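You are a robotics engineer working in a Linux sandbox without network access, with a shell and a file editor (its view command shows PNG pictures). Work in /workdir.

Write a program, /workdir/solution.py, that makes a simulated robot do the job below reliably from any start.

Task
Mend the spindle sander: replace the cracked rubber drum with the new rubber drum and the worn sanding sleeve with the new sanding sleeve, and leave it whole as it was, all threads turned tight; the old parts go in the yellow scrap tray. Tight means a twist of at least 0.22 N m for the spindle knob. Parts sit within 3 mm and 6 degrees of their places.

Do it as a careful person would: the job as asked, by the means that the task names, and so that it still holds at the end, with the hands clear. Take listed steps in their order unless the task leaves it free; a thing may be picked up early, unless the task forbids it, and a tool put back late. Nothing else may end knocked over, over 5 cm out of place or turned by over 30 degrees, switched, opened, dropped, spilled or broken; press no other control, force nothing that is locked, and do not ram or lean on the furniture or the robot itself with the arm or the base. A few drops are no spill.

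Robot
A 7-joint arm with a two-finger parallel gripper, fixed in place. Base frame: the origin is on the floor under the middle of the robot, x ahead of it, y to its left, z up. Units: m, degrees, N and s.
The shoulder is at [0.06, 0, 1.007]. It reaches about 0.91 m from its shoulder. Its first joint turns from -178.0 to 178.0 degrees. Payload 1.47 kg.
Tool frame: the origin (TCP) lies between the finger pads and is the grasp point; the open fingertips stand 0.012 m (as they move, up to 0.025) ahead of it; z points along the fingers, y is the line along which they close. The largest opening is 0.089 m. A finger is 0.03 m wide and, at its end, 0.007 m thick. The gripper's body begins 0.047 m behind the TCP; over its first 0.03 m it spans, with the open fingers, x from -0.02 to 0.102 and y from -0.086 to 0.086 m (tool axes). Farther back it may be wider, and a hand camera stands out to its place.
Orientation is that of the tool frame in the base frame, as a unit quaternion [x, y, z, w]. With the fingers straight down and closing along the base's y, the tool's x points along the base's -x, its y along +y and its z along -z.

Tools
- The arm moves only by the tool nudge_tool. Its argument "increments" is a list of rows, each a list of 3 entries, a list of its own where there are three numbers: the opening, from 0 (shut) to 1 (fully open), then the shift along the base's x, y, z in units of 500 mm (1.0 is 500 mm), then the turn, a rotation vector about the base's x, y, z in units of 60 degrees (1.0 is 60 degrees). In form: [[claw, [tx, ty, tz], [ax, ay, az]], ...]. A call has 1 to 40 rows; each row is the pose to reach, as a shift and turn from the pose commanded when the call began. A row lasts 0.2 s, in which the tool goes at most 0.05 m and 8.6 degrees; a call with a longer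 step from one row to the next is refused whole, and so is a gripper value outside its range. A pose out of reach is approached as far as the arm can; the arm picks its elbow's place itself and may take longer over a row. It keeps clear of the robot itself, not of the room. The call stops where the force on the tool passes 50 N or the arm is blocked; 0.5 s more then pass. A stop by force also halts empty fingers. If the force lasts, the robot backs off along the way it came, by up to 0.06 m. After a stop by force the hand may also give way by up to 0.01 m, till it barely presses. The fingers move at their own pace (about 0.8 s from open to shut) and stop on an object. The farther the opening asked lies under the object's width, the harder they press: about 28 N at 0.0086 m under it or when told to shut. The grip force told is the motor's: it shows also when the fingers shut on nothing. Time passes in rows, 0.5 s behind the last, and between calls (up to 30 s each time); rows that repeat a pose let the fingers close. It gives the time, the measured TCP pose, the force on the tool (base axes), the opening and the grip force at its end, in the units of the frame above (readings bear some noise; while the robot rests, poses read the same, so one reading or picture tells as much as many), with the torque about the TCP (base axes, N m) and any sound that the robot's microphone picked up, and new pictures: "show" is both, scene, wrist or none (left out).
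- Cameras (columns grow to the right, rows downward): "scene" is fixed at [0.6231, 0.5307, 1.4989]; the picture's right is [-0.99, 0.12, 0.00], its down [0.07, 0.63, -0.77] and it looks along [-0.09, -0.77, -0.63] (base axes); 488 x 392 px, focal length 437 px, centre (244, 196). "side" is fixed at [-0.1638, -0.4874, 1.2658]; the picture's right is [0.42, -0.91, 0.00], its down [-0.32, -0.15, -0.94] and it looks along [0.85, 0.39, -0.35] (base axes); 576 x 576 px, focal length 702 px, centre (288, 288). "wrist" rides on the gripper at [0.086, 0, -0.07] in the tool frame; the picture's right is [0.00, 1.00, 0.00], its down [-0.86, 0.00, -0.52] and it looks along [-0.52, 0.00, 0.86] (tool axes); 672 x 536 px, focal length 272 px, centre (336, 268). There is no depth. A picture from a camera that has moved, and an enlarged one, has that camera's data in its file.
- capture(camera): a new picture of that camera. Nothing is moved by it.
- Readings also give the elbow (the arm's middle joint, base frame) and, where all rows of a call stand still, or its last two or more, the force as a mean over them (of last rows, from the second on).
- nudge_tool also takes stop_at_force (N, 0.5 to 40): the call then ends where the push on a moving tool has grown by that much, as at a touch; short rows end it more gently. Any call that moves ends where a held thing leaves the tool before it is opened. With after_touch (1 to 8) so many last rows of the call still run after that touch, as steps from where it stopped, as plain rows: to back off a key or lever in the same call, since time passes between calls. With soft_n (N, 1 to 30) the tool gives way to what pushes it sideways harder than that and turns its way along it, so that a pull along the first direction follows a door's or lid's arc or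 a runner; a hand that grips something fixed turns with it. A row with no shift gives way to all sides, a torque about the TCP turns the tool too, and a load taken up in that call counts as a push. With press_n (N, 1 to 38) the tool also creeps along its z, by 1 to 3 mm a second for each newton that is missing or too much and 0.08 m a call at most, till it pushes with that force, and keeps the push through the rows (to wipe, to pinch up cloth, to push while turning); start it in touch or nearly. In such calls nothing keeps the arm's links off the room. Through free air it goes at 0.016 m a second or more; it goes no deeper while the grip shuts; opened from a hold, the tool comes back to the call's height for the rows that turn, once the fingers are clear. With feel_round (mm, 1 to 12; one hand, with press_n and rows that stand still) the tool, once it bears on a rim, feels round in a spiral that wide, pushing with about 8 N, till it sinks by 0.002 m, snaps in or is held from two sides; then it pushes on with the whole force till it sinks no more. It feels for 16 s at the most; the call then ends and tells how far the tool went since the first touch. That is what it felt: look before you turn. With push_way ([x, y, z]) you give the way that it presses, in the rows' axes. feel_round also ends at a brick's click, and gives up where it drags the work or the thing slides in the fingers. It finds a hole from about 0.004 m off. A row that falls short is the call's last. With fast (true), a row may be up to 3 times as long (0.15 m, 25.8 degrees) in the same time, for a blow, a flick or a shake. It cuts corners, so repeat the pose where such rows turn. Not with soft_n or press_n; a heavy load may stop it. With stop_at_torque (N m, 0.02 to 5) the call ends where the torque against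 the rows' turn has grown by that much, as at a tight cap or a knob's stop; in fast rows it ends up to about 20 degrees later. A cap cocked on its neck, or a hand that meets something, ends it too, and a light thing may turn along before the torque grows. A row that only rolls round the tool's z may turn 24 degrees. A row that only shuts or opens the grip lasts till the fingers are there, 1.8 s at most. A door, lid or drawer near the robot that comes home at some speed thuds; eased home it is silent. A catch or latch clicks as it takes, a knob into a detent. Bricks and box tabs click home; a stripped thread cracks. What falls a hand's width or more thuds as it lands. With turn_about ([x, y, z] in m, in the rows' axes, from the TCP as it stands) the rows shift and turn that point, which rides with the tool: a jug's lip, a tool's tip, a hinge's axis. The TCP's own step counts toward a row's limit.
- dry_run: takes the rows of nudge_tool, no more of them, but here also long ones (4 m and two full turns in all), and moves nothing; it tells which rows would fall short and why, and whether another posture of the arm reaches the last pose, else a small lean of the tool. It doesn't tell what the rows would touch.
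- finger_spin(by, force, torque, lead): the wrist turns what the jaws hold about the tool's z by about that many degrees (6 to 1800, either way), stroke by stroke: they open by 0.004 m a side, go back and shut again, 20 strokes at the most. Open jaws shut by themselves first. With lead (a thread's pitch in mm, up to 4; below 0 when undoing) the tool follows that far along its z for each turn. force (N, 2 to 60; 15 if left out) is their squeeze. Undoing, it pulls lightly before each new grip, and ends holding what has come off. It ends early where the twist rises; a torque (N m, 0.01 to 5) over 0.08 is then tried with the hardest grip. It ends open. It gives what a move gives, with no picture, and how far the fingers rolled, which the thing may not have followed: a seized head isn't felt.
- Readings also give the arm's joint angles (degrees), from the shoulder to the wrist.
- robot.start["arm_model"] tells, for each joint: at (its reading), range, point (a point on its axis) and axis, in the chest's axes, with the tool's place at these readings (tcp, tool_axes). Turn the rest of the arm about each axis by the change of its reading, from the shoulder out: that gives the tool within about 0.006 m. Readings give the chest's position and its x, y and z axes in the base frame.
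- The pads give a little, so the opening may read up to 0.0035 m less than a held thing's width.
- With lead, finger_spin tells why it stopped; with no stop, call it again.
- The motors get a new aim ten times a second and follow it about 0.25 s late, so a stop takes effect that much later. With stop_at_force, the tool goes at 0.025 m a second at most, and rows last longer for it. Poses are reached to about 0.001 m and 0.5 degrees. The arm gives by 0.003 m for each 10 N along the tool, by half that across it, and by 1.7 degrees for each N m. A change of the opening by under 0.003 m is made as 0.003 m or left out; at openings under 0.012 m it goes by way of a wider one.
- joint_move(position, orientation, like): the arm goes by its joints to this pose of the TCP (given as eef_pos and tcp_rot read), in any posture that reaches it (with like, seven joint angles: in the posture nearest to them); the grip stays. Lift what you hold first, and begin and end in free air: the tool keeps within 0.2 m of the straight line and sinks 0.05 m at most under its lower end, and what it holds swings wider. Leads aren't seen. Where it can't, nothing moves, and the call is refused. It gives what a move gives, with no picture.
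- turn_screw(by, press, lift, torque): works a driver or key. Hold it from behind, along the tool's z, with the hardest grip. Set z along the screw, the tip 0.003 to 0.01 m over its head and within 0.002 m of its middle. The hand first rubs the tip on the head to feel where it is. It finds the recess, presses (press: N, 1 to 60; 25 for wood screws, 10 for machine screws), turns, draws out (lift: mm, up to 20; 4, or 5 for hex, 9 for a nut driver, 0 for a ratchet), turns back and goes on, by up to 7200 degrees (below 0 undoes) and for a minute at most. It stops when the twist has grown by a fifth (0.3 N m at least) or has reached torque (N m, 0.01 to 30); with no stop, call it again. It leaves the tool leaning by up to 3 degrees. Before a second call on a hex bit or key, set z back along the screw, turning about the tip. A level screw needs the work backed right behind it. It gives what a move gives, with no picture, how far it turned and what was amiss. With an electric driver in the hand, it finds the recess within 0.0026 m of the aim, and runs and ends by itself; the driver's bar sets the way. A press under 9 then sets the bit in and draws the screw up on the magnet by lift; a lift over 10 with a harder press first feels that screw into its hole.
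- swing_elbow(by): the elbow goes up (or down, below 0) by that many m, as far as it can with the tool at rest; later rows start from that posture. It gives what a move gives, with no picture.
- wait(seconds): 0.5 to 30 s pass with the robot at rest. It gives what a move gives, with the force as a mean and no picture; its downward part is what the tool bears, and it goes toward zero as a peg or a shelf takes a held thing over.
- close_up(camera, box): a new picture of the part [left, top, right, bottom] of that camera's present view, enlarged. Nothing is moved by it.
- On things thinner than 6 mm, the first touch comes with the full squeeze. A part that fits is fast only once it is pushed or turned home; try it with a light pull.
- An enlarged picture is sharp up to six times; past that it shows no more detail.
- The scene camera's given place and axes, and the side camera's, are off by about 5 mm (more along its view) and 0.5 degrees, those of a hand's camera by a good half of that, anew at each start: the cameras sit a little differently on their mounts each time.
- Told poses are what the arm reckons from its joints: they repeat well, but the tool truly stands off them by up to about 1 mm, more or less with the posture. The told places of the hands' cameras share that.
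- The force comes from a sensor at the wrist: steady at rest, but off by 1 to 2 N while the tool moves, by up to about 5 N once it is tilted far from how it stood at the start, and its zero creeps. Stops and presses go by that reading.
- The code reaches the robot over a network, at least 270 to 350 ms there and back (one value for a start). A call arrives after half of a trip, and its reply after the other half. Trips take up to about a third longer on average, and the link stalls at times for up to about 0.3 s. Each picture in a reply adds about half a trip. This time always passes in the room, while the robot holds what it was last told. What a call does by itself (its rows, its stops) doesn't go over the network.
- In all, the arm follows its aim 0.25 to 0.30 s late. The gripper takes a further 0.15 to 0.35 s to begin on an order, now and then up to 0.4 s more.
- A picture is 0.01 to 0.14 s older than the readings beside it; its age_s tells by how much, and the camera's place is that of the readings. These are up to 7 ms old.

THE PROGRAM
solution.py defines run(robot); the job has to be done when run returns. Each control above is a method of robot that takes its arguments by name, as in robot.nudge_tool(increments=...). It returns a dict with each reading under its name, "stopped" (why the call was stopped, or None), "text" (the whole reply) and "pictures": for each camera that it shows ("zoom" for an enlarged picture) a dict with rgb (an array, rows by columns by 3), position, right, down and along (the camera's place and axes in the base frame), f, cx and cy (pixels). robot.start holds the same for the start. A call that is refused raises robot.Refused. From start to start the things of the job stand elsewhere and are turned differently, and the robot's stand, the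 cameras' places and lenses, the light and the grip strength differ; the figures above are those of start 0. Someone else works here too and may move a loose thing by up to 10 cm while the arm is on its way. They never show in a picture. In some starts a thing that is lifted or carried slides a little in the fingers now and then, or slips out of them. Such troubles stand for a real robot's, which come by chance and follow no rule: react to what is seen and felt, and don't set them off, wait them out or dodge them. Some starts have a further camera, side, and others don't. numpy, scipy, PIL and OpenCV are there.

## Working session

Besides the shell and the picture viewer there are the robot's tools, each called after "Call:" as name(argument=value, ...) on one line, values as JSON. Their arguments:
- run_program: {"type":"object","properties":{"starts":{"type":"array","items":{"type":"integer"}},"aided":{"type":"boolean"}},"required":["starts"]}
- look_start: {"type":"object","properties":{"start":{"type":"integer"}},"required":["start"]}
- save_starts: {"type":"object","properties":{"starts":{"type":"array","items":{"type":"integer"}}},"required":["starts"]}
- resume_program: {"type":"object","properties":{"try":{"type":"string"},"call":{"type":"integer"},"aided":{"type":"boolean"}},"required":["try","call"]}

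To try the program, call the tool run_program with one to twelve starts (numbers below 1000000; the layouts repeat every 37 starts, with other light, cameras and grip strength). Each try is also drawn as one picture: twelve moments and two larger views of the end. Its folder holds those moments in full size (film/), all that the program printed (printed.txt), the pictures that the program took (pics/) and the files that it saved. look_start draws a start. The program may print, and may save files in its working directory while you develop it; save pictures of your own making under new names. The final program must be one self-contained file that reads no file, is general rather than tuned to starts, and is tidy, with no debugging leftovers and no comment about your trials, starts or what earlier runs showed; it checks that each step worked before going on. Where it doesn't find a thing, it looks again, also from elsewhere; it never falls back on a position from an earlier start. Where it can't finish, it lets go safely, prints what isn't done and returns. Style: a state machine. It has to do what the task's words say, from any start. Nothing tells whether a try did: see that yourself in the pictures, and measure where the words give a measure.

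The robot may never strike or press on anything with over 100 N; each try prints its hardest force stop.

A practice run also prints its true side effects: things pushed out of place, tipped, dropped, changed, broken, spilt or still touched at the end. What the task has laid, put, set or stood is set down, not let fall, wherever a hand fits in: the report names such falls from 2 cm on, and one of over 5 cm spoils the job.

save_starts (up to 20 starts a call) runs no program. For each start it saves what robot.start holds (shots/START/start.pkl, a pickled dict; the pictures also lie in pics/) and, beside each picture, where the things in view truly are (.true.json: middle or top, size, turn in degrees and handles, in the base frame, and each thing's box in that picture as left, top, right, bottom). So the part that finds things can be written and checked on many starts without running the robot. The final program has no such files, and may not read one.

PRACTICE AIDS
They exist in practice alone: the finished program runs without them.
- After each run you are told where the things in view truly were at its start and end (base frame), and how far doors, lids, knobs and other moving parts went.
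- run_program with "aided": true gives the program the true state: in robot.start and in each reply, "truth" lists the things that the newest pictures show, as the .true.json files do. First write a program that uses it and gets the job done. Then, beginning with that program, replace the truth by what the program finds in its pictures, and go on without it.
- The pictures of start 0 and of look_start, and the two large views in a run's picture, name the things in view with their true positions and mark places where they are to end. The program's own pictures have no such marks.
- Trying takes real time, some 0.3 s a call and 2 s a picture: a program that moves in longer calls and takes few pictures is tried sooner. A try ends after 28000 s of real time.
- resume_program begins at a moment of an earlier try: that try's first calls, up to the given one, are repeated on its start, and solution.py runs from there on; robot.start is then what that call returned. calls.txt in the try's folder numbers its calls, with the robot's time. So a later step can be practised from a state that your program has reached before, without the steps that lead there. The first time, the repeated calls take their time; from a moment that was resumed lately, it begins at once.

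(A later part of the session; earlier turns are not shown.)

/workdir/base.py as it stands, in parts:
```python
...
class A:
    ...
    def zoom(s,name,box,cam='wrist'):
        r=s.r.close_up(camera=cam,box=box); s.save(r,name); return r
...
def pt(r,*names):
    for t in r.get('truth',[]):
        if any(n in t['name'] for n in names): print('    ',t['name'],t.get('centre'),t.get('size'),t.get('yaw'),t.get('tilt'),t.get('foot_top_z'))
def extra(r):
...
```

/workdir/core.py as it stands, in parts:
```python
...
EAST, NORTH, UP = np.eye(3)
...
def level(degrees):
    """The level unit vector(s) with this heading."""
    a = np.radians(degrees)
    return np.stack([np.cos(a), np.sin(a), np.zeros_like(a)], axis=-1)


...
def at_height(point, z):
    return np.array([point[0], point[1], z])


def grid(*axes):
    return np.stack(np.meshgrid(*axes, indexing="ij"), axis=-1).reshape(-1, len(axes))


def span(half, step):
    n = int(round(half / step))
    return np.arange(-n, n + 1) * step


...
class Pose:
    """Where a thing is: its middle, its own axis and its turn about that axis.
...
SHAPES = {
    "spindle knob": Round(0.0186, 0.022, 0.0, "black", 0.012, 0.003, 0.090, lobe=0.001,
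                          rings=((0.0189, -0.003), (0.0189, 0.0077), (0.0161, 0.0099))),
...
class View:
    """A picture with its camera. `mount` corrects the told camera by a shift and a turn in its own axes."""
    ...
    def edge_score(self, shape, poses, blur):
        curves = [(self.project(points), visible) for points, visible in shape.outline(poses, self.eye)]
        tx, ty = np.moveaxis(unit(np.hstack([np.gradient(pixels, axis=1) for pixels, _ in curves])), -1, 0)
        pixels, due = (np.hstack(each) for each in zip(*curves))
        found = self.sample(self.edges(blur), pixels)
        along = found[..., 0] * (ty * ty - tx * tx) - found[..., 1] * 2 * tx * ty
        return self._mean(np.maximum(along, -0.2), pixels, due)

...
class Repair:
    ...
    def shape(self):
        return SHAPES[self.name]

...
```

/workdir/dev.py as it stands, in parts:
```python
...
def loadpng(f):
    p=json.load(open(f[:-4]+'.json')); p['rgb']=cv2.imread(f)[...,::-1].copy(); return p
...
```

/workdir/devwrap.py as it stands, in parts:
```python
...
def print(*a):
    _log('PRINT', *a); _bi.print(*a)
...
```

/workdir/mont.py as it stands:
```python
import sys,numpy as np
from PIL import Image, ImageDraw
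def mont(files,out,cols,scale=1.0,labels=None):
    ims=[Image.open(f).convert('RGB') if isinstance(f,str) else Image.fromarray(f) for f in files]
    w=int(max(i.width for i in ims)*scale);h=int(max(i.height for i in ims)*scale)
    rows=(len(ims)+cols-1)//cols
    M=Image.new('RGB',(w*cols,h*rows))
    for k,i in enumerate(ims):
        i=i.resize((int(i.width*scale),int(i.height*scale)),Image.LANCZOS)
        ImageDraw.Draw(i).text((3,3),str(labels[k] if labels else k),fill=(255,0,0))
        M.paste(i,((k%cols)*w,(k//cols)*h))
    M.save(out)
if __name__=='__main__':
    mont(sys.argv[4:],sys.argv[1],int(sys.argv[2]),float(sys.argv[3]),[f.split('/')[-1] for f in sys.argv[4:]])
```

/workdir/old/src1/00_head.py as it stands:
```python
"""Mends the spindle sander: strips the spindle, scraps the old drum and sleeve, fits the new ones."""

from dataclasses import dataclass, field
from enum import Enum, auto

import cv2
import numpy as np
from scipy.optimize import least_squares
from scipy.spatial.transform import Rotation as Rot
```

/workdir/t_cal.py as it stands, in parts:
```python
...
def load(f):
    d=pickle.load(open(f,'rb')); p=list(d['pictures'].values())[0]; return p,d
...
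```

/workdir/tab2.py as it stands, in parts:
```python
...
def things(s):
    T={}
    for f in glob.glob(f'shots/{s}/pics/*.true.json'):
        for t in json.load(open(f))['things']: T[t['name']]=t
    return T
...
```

```bash
cd /workdir && cat > t_other.py <<'EOF'
from dev import *
import collections
acc=collections.defaultdict(list)
for s in range(37):
    T={}
    for f in glob.glob(f'shots/{s}/pics/*.true.json'):
        j=json.load(open(f)); j=j if isinstance(j,list) else j.get('things',j)
        for t in j:
            c=t.get('centre') or t.get('top')
            if c: T[(t['name'],tuple(c))]=t
    k=[t for (n,c),t in T.items() if n=='spindle knob'][0]; c0=np.array(k['centre']); yaw=k['yaw']
    if level(yaw+90)@c0<0: yaw+=180
    for (n,c),t in T.items():
        d=np.array(c)-c0; acc[n].append((d@level(yaw),d@level(yaw+90),t.get('foot_top_z',[0,0])[1],*t['size'][:2]))
for n,v in acc.items():
    v=np.array(v); print(n.ljust(26),len(v),'u',v[:,0].min().round(2),v[:,0].max().round(2),'v',v[:,1].min().round(2),v[:,1].max().round(2),'top',v[:,2].max(),'size',v[0,3:])
from scipy.optimize import minimize
st=pickle.load(open('runs/016_start2/state_0045_place.pkl','rb'))
views=[View(loadpng(f),st['mount']) for f in sorted(glob.glob('runs/018_start2/pics/*zoom.png'))[-5:]]
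c=np.array([0.498,-0.139,0.7505])+np.array([0.0005,0,0])
class Ring:
    def __init__(s,r): s.r=r
    def outline(s,poses,eye):
        p=poses.centre[:,None]+s.r*level(np.arange(0,360,5.)); return [(p,np.ones(p.shape[:2],bool))]
for R in np.arange(3,19.6,0.1):
    if not(3<R<4.8 or 8.2<R<9.8 or 17.3<R<18.8): continue
    best=[]
    for z in ([0.7615] if R<10 else np.arange(0.752,0.7561,0.001)):
        g=grid(span(0.002,0.0001),span(0.002,0.0001),[0])+at_height(c,z); P=Pose(g,np.tile(UP,(len(g),1)),np.zeros(len(g)))
        sc=np.array([v.edge_score(Ring(R/1000),P,0.5) for v in views]); best.append((sc.max(1).mean().round(2),round(z,4),(g[sc.argmax(1)][:,:2]*1000).std(0).round(2).tolist()))
    if max(best)[0]>0.45: print(round(R,1),max(best))
EOF
python3 t_other.py; grep -h "measure_resting\|measure_on_spindle" runs/016_start{2,3,4,5,6,7,9,10,11,12}/log.txt | sed -E 's/.*(measure_[a-z_]*) (.*) s(0\.[0-9]*) c.*/\1 \2|\3/' | python3 -c "
import sys,collections
a=collections.defaultdict(list)
for l in sys.stdin: k,v=l.split('|'); a[k].append(float(v))
for k,v in a.items(): print(k,len(v),min(v),sorted(v)[len(v)//2],max(v))"
```

```text
new rubber drum            37 u 0.03 0.25 v -0.18 0.21 top 0.8 size [0.032 0.032]
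new sanding sleeve         37 u 0.05 0.25 v -0.17 0.21 top 0.799 size [0.036 0.036]
top flange                 37 u 0.0 0.0 v 0.0 0.0 top 0.898 size [0.036 0.038]
spindle spacer             37 u 0.0 0.0 v 0.0 0.0 top 0.914 size [0.021 0.022]
spindle knob               37 u 0.0 0.0 v 0.0 0.0 top 0.936 size [0.038 0.038]
worn sanding sleeve        37 u 0.0 0.0 v 0.0 0.0 top 0.886 size [0.036 0.036]
yellow scrap tray          37 u -0.27 -0.14 v -0.11 0.0 top 0.0 size [0.104 0.144]
4.1 (np.float64(0.48), 0.7615, [0.29, 0.5])
4.2 (np.float64(0.74), 0.7615, [0.19, 0.38])
4.3 (np.float64(0.82), 0.7615, [0.16, 0.4])
4.4 (np.float64(0.59), 0.7615, [0.21, 0.44])
4.5 (np.float64(0.53), 0.7615, [0.26, 0.47])
4.6 (np.float64(0.51), 0.7615, [0.2, 0.35])
4.7 (np.float64(0.5), 0.7615, [0.17, 0.28])
9.3 (np.float64(0.46), 0.7615, [0.12, 0.12])
9.4 (np.float64(0.6), 0.7615, [0.17, 0.1])
9.5 (np.float64(0.53), 0.7615, [0.23, 0.04])
9.6 (np.float64(0.48), 0.7615, [0.34, 0.11])
9.7 (np.float64(0.52), 0.7615, [0.21, 0.44])
18.0 (np.float64(0.48), np.float64(0.756), [0.56, 1.08])
18.1 (np.float64(0.6), np.float64(0.756), [0.64, 1.07])
18.2 (np.float64(0.63), np.float64(0.755), [0.35, 0.66])
18.3 (np.float64(0.63), np.float64(0.754), [0.12, 0.29])
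18.4 (np.float64(0.65), np.float64(0.754), [0.12, 0.27])
18.5 (np.float64(0.67), np.float64(0.753), [0.29, 0.14])
18.6 (np.float64(0.61), np.float64(0.752), [0.51, 0.53])
18.7 (np.float64(0.51), np.float64(0.752), [0.51, 0.54])
measure_resting spindle knob 20 0.35 0.41 0.45
measure_resting spindle spacer 20 0.62 0.71 0.76
measure_resting top flange 20 0.53 0.61 0.71
measure_resting worn sanding sleeve 10 0.56 0.6 0.64
measure_resting cracked rubber drum 10 0.33 0.47 0.62
measure_resting new rubber drum 10 0.51 0.62 0.67
measure_on_spindle new rubber drum 10 0.51 0.56 0.59
measure_resting new sanding sleeve 10 0.54 0.59 0.61
measure_on_spindle new sanding sleeve 10 0.54 0.56 0.6
measure_on_spindle top flange 10 0.61 0.66 0.7
measure_on_spindle spindle spacer 10 0.43 0.51 0.55
measure_on_spindle spindle knob 10 0.37 0.43 0.46
measure_on_spindle cracked rubber drum 1 0.59 0.59 0.59
```

```bash
cd /workdir && ls && wc -l src/* && cat src/00_head.py src/10_shapes.py src/20_vision.py
```

```text
base.py
build.sh
core.py
dev.py
devwrap.py
lg.sh
mkresume.py
mont.py
old
pics
runs
shots
solution.py
src
start0
t_cal.py
t_col.py
t_dim.py
t_fit.py
t_fit2.py
t_hand.py
t_held.py
t_knob.py
t_leaf.py
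t_other.py
t_plan.py
t_rect.py
t_ring.py
t_slides.py
t_sq.py
t_sur.py
tab.py
tab2.py
v
x_knob.py
   90 src/00_head.py
  171 src/10_shapes.py
  198 src/20_vision.py
  228 src/30_arm.py
  235 src/40_bench.py
   84 src/45_find.py
  454 src/50_repair.py
 1460 total
"""Mends the spindle sander: strips the spindle, scraps the old drum and sleeve, fits the new ones.

Lengths are in metres, angles in degrees, forces in newtons; places are in the robot's base frame.
"""

from dataclasses import dataclass, field, replace
from enum import Enum, auto

import cv2
import numpy as np
from scipy.optimize import least_squares
from scipy.spatial.transform import Rotation as Rot


class Setback(Exception):
    """A step did not go as meant; the state machine decides how to go on."""


# ---------------------------------------------------------------------------
# Geometry
# ---------------------------------------------------------------------------

EAST, NORTH, UP = np.eye(3)


def wrap(degrees):
    return (degrees + 180.0) % 360.0 - 180.0


def unit(v):
    return v / np.maximum(np.linalg.norm(v, axis=-1, keepdims=True), 1e-12)


def level(degrees):
    """The level unit vector(s) with this heading."""
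    a = np.radians(degrees)
    return np.stack([np.cos(a), np.sin(a), np.zeros_like(a)], axis=-1)


def heading_of(v):
    return np.degrees(np.arctan2(v[..., 1], v[..., 0]))


def angle_between(a, b):
    return float(np.degrees(np.arctan2(np.linalg.norm(np.cross(a, b)), np.dot(a, b))))


def turn_between(a, b):
    """The shortest rotation that takes direction a to direction b."""
    return Rot.from_rotvec(unit(np.cross(a, b)) * angle_between(a, b), degrees=True)


def level_gap(a, b):
    return np.hypot(a[..., 0] - b[..., 0], a[..., 1] - b[..., 1])


def at_height(point, z):
    return np.array([point[0], point[1], z])


def grid(*axes):
    return np.stack(np.meshgrid(*axes, indexing="ij"), axis=-1).reshape(-1, len(axes))


def span(half, step):
    n = int(round(half / step))
    return np.arange(-n, n + 1) * step


@dataclass
class Pose:
    """Where a thing is: its middle, its own axis and its turn about that axis.

    The matcher stacks many poses along a first array axis."""
    centre: np.ndarray
    axis: np.ndarray = field(default_factory=UP.copy)
    spin: float = 0.0

    @property
    def tilt(self):
        return angle_between(self.axis, UP)

    def offset(self, along, across, up=0.0):
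        return self.centre + along * level(self.spin) + across * level(self.spin + 90.0) + up * UP

    def stacked(self):
        return Pose(self.centre[None], self.axis[None], np.array([self.spin]))

    def __getitem__(self, index):
        return Pose(self.centre[index], self.axis[index], self.spin[index])


# ---------------------------------------------------------------------------
# What the things look like
# ---------------------------------------------------------------------------

# Each colour is a test on brightness, log(red / green) and log(green / blue).
COLOURS = {
    "insert red": lambda lum, rg, gb: (rg > 0.2) & (gb < 0.16) & (gb < 0.4 * rg) & (lum > 40),
    "abrasive red": lambda lum, rg, gb: (rg > 0.42) & (gb > 0.08),
    "black": lambda lum, rg, gb: (abs(rg) < 0.22) & (abs(gb) < 0.2) & (rg + gb < 0.24) & (lum < 85),
    "grey": lambda lum, rg, gb: (abs(rg) < 0.2) & (abs(gb) < 0.2) & (rg + gb < 0.24) & (lum < 150),
    "steel": lambda lum, rg, gb: (abs(rg) < 0.2) & (abs(gb) < 0.2) & (rg + gb < 0.24) & (lum > 60),
    "paper": lambda lum, rg, gb: (abs(rg) < 0.2) & (abs(gb) < 0.22) & (rg + gb < 0.3) & (lum > 60),
    "tan": lambda lum, rg, gb: (rg > -0.02) & (rg < 0.33) & (gb > 0.08) & (gb < 0.5),
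    "yellow": lambda lum, rg, gb: (rg > -0.05) & (rg < 0.5) & (gb > 0.42),
}


@dataclass
class Round:
    """A turned part: a tube with chamfered ends, or a knob with six lobes. Its edges are the `rings`
    (radius, height).

    It is gripped `squeeze` under its width, with the fingertips `grip_height` over its foot; on the
    spindle its foot sits `seat` over the sander's plate."""
    radius: float
    height: float
    bore: float
    colour: str
    squeeze: float
    grip_height: float
    seat: float
    chamfer: float = 0.0005
    lobe: float = 0.0
    rings: tuple = None

    ANGLES = np.linspace(-np.pi, np.pi, 48, endpoint=False)

    def __post_init__(self):
        self.width = 2 * self.radius
        if not self.rings:
            side = self.height / 2 - self.chamfer
            self.rings = ((self.radius, -side), (self.radius, side), (self.radius - self.chamfer, self.height / 2))

    def _frame(self, poses, eye):
        to_eye = eye - poses.centre
        rise = np.sum(to_eye * poses.axis, axis=1, keepdims=True)
        out = to_eye - rise * poses.axis
        near = unit(out)
        facing = np.arccos(np.minimum(self.radius / np.linalg.norm(out, axis=1, keepdims=True), 1.0))
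        return rise, near, np.cross(poses.axis, near), facing

    @staticmethod
    def _points(poses, near, side, radius, angle, height):
        return (poses.centre[:, None] + (radius * np.cos(angle))[..., None] * near[:, None]
                + (radius * np.sin(angle))[..., None] * side[:, None]
                + np.asarray(height)[..., None] * poses.axis[:, None])

    def outline(self, poses, eye):
        """The edges seen from the eye, as (points, visibility) for each curve."""
        rise, near, side, facing = self._frame(poses, eye)
        low, high = self.rings[0][1], self.rings[-1][1]
        waves = self.lobe * np.cos(6 * (self.ANGLES - np.radians(poses.spin - heading_of(near))[:, None]))
        curves = []
        for radius, height in self.rings:
            shown = (rise < low) if height == low else (rise > high) & (height == high)
            curves.append((self._points(poses, near, side, radius + waves, self.ANGLES, height),
                           shown | (abs(self.ANGLES) < facing)))
            if self.bore and shown.any():
                angles = self.ANGLES[::1 if self.bore > 0.01 else 2]
                curves.append((self._points(poses, near, side, self.bore, angles, height),
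                               shown & np.ones(len(angles), bool)))
        if not self.lobe:
            heights = np.linspace(low, high, 2 + max(2, int((high - low) / 0.003)))[1:-1]
            for sign in (-1, 1):
                curves.append((self._points(poses, near, side, self.radius, sign * facing, heights),
                               (facing > 0.2) & np.ones(len(heights), bool)))
        return curves

    def patches(self, poses, eye):
        """Points of the surface that faces the eye, with the colour due there."""
        rise, near, side, facing = self._frame(poses, eye)
        low, high = self.rings[0][1], self.rings[-1][1]
        if self.height > 0.03:
            share, height = grid(np.linspace(-0.7, 0.7, 4), np.linspace(low, high, 7)[1:-1]).T
            points = self._points(poses, near, side, 0.9 * self.radius, share * facing, height)
        else:
            points = self._points(poses, near, side, 0.35 * self.bore + 0.65 * self.radius,
                                  self.ANGLES[::3], np.where(rise > 0, high, low))
        return [(points, self.colour)]

    def surface(self, pose):
        """Points spread over the part, for tests of clearance."""
        turn = turn_between(UP, pose.axis)
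        rim = np.vstack([np.zeros(3), self.radius * level(np.arange(0.0, 360.0, 30.0))])
        return pose.centre + turn.apply(np.vstack([rim + z * self.height * UP for z in (-0.5, 0.0, 0.5)]))

    def underside(self, axis):
        """How far the part reaches below its middle."""
        return abs(axis[2]) * self.height / 2 + np.hypot(axis[0], axis[1]) * self.radius


@dataclass
class Panel:
    """A rectangle with rounded-off corners, level or raised about its length by `slope` degrees."""
    length: float
    width: float
    colour: str
    corner: float = 0.0
    slope: float = 0.0

    def _points(self, poses, along, across):
        a = np.radians(self.slope)
        second = level(poses.spin + 90.0) * np.cos(a) + UP * np.sin(a)
        return (poses.centre[:, None] + along[:, None] * level(poses.spin)[:, None]
                + across[:, None] * second[:, None])

    def outline(self, poses, eye):
        run, fixed = np.linspace(-1, 1, 20), np.ones(20)
        x, y = self.length / 2, self.width / 2
        sides = [(run * (x - self.corner), fixed * y * s) for s in (-1, 1)]
        sides += [(fixed * x * s, run * (y - self.corner)) for s in (-1, 1)]
        return [(self._points(poses, *side), np.ones((len(poses.centre), 20), bool)) for side in sides]

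    def patches(self, poses, eye):
        along, across = grid(span(0.42, 0.21) * self.length, span(0.42, 0.21) * self.width).T
        return [(self._points(poses, along, across), self.colour)]


@dataclass
class Insert:
    """The red ring that is let into the sander's plate round the spindle."""
    radius: float

    CIRCLE = level(np.arange(0.0, 360.0, 5.0))

    def outline(self, poses, eye):
        points = poses.centre[:, None] + self.radius * self.CIRCLE
        return [(points, np.ones(points.shape[:2], bool))]

    def patches(self, poses, eye):
        centre, circle = poses.centre[:, None], self.CIRCLE[::4]
        return [(centre + 0.82 * self.radius * circle, "insert red"),
                (centre + np.vstack([0.045 * circle, 0.07 * circle]), "steel")]


INSERT = Insert(0.0359)
PLATE = Panel(0.18, 0.16, "steel", corner=0.004)
TRAY = Panel(0.108, 0.148, "yellow", corner=0.012)
LEAFLET = Panel(0.42, 0.304, "paper", slope=60.0)

SHAPES = {
    "spindle knob": Round(0.0186, 0.022, 0.0, "black", 0.012, 0.003, 0.090, lobe=0.001,
                          rings=((0.0189, -0.003), (0.0189, 0.0077), (0.0161, 0.0099))),
    "spindle spacer": Round(0.01095, 0.016, 0.0063, "yellow", 0.012, 0.003, 0.074),
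    "top flange": Round(0.0189, 0.011, 0.0063, "steel", 0.012, 0.003, 0.063),
    "worn sanding sleeve": Round(0.0178, 0.059, 0.01655, "tan", 0.006, 0.038, 0.003),
    "cracked rubber drum": Round(0.0158, 0.0598, 0.0063, "grey", 0.010, 0.038, 0.003),
    "new rubber drum": Round(0.0158, 0.0598, 0.0063, "black", 0.006, 0.038, 0.003),
    "new sanding sleeve": Round(0.0178, 0.059, 0.01655, "abrasive red", 0.006, 0.038, 0.003),
}
KNOB, SPACER, FLANGE, OLD_SLEEVE, OLD_DRUM, NEW_DRUM, NEW_SLEEVE = SHAPES

USUAL_PLATE_HEIGHT = 0.824  # a first guess only: the survey measures it
SANDER_HEIGHT = 0.084       # from the bench to the plate
SHAFT_RADIUS = 0.006
STUD_TOP = 0.103            # over the plate
THREAD_RUN = 0.007          # how far the knob travels on its thread
THREAD_PITCH_MM = 1.25
TRAY_FLOOR, TRAY_RIM = 0.004, 0.030


# ---------------------------------------------------------------------------
# Pictures, and matching shapes to them
# ---------------------------------------------------------------------------

class View:
    """A picture with its camera. `mount` corrects the told camera by a shift and a turn in its own axes."""

    def __init__(self, picture, mount=np.zeros(6)):
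        told = np.column_stack([picture["right"], picture["down"], picture["along"]])
        self.told_axes = Rot.from_matrix(told).as_matrix()
        self.told_eye = np.array(picture["position"], float)
        self.rgb = np.asarray(picture["rgb"])
        self.f = float(picture["f"])
        self.middle = np.array([picture["cx"], picture["cy"]]) - 0.5
        self.free = np.ones(self.rgb.shape[:2], np.uint8)
        self._maps = {}
        self.remount(mount)

    def remount(self, mount):
        self.eye = self.told_eye + self.told_axes @ mount[:3]
        self.axes = self.told_axes @ Rot.from_rotvec(mount[3:]).as_matrix()

    def project(self, points):
        q = (points - self.eye) @ self.axes
        return q[..., :2] / np.maximum(q[..., 2:], 0.005) * self.f + self.middle

    def on_plane(self, pixels, z):
        """Where the rays through these pixels meet the level plane at height z."""
        rays = np.column_stack([(pixels - self.middle) / self.f, np.ones(len(pixels))]) @ self.axes.T
        return self.eye + rays * ((z - self.eye[2]) / np.minimum(rays[:, 2:], -1e-3))

    def pixel_size(self, point):
        return max(float(np.linalg.norm(point - self.eye)), 0.02) / self.f

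    def hide(self, corners):
        """Leaves out of account the part of the picture that a convex body covers."""
        pixels = np.clip(self.project(corners), -5000, 5000).astype(np.int32)
        cv2.fillConvexPoly(self.free, cv2.convexHull(pixels), 0)

    @staticmethod
    def sample(image, pixels):
        pixels = pixels.astype(np.float32)
        return cv2.remap(image, pixels[..., 0], pixels[..., 1], cv2.INTER_LINEAR)

    def colour(self, name):
        if name not in self._maps:
            rgb = cv2.GaussianBlur(self.rgb.astype(np.float32), (0, 0), 0.8) + 4.0
            r, g, b = cv2.split(np.log(rgb))
            self._maps[name] = (COLOURS[name](rgb.mean(axis=2), r - g, g - b) * self.free).astype(np.float32)
        return self._maps[name]

    def edges(self, blur):
        """The edge field as (cos, sin) of twice the normal's angle; near 1 long on any clear edge."""
        if 0 not in self._maps:
            image = cv2.GaussianBlur(np.log(self.rgb.astype(np.float32) + 20.0), (0, 0), 1.0)
            dx, dy = cv2.Sobel(image, -1, 1, 0), cv2.Sobel(image, -1, 0, 1)
            xx, yy, xy = (dx * dx).sum(axis=2), (dy * dy).sum(axis=2), (dx * dy).sum(axis=2)
            peak = cv2.dilate(xx + yy, np.ones((5, 5), np.uint8)) + 6.0 * np.median(xx + yy) + 0.004
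            self._maps[0] = np.dstack([xx - yy, 2 * xy]) * (self.free / peak)[..., None].astype(np.float32)
        if blur not in self._maps:
            self._maps[blur] = cv2.GaussianBlur(self._maps[0], (0, 0), blur) * np.float32(np.hypot(1, blur))
        return self._maps[blur]

    def _mean(self, values, pixels, due):
        """The mean over the points that are due and not hidden; at least half of them have to count."""
        shown = (self.sample(self.free, pixels) * due).sum(axis=1)
        return (values * due).sum(axis=1) / np.maximum(shown, 0.6 * due.sum(axis=1))

    def edge_score(self, shape, poses, blur):
        curves = [(self.project(points), visible) for points, visible in shape.outline(poses, self.eye)]
        tx, ty = np.moveaxis(unit(np.hstack([np.gradient(pixels, axis=1) for pixels, _ in curves])), -1, 0)
        pixels, due = (np.hstack(each) for each in zip(*curves))
        found = self.sample(self.edges(blur), pixels)
        along = found[..., 0] * (ty * ty - tx * tx) - found[..., 1] * 2 * tx * ty
        return self._mean(np.maximum(along, -0.2), pixels, due)

    def colour_score(self, shape, poses):
        patches = [(self.project(points), name) for points, name in shape.patches(poses, self.eye)]
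        return np.prod([self._mean(self.sample(self.colour(name), pixels), pixels, np.ones(pixels.shape[:2]))
                        for pixels, name in patches], axis=0)


@dataclass
class Freedom:
    """One way in which a pose may differ from a guess: by a shift, a tilt or a spin.

    It is tried out to `reach` either way, step by step; each step from the guess costs `toll`."""
    reach: float
    step: float
    shift: np.ndarray = field(default_factory=lambda: np.zeros(3))
    tilt: np.ndarray = field(default_factory=lambda: np.zeros(3))
    spin: float = 0.0
    toll: float = 0.0


def sliding(reach, step):
    return [Freedom(reach, step, shift=EAST), Freedom(reach, step, shift=NORTH)]


def spinning(reach, step):
    return [Freedom(reach, step, spin=1.0)]


@dataclass
class Match:
    pose: Pose = None
    score: float = 0.0

    def __lt__(self, other):
        return self.score < other.score


def match(views, shape, guess, freedoms, allowed=None, keep=3):
    """The pose near the guess in which the shape agrees best with the pictures.

    The poses on the grid of the freedoms are sifted by colour and by blurred edges; the best few are
    refined on ever sharper edges. Rows of parameters count in steps."""
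    moves = np.array([np.r_[f.shift, f.tilt, f.spin] * f.step for f in freedoms])
    tolls = np.array([f.toll for f in freedoms])

    def place(rows):
        change = rows @ moves
        axes = Rot.from_rotvec(change[:, 3:6], degrees=True).apply(guess.axis)
        return Pose(guess.centre + change[:, :3], axes, guess.spin + change[:, 6])

    def colour(rows):
        poses = place(rows)
        return np.mean([view.colour_score(shape, poses) for view in views], axis=0)

    def rate(rows, blur):
        poses = place(rows)
        return np.mean([view.edge_score(shape, poses, blur) * (0.5 + 0.5 * view.colour_score(shape, poses))
                        for view in views], axis=0) - abs(rows) @ tolls

    def in_chunks(function, rows, *more):
        return np.concatenate([function(rows[i:i + 2000], *more) for i in range(0, len(rows), 2000)])

    seeds = grid(*[span(f.reach / f.step, 1.0) for f in freedoms])
    shares = in_chunks(colour, seeds)
    seeds = seeds[shares > max(0.12, 0.4 * shares.max())]
    if allowed and len(seeds):
        seeds = seeds[in_chunks(lambda rows: allowed(place(rows)), seeds)]
    if not len(seeds):
        return Match()

    pixels = freedoms[0].step / views[0].pixel_size(guess.centre)
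    blurs = [b for b in (8, 4, 2, 1) if b <= max(1.0, 0.8 * pixels)] + [0.5, 0.5]
    scores = in_chunks(rate, seeds, blurs[0])
    random, size, best = np.random.default_rng(0), len(freedoms), Match()
    for _ in range(keep):
        if scores.max() == -np.inf:
            break
        row, spread = seeds[np.argmax(scores)], np.eye(size)
        scores[np.all(abs(seeds - row) <= 2.5, axis=1)] = -np.inf
        for blur in np.repeat(blurs, 3):
            rows = np.vstack([row, random.multivariate_normal(row, spread, 40 * size)])
            rated = rate(rows, blur)
            elite = rows[np.argsort(-rated)[:5 * size]]
            spread = 0.25 * spread + 0.9 * (elite - row).T @ (elite - row) / len(elite)
            row = elite[0]
        best = max(best, Match(place(row[None])[0], float(rated.max())))
    return best


def insert_rim(view, centre):
    """Pixels on the outer edge of the red insert, to a fraction of a pixel."""
    found = match([view], INSERT, Pose(centre), sliding(0.012, 0.001) + [Freedom(0.006, 0.003, shift=UP)], keep=1)
    if found.score < 0.2:
        return np.zeros((0, 2))
    rim = view.project(found.pose.centre + INSERT.radius * level(np.arange(0.0, 360.0, 2.0)))
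    outward = unit(rim - view.project(found.pose.centre))
    offsets = span(4.0, 0.25)
    green = cv2.GaussianBlur(view.rgb[..., 1].astype(np.float32), (0, 0), 1.0)
    across = view.sample(green, rim[:, None] + offsets[:, None] * outward[:, None])
    rise = np.maximum(np.gradient(across, axis=1), 1e-3) ** 3
    inside = view.sample(view.colour("insert red"), (rim - 7 * outward)[None])[0]
    outside = view.sample(view.colour("steel"), (rim + 7 * outward)[None])[0]
    return (rim + outward * (rise @ offsets / rise.sum(axis=1))[:, None])[inside * outside > 0.5]


def calibrate(views, centre):
    """The wrist camera's mount and the insert's middle that agree best with all views of the insert."""
    rims = [insert_rim(view, centre) for view in views]
    if sum(len(rim) > 40 for rim in rims) < 4:
        raise Setback("the sander's insert is not seen clearly")

    def misfit(x):
        """The mount's departure from the told one, and the rim's in mm with stray pixels damped."""
        gaps = [x[3:6] / 0.003, x[6:] / np.radians(0.3)]
        for view, rim in zip(views, rims):
            view.remount(x[3:])
            gaps.append(0.2 * np.arcsinh((level_gap(view.on_plane(rim, x[2]), x[:3]) - INSERT.radius) / 0.0002))
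        return np.concatenate(gaps)

    best = least_squares(misfit, np.r_[centre, np.zeros(6)], x_scale=0.001).x
    return best[3:], best[:3]
```

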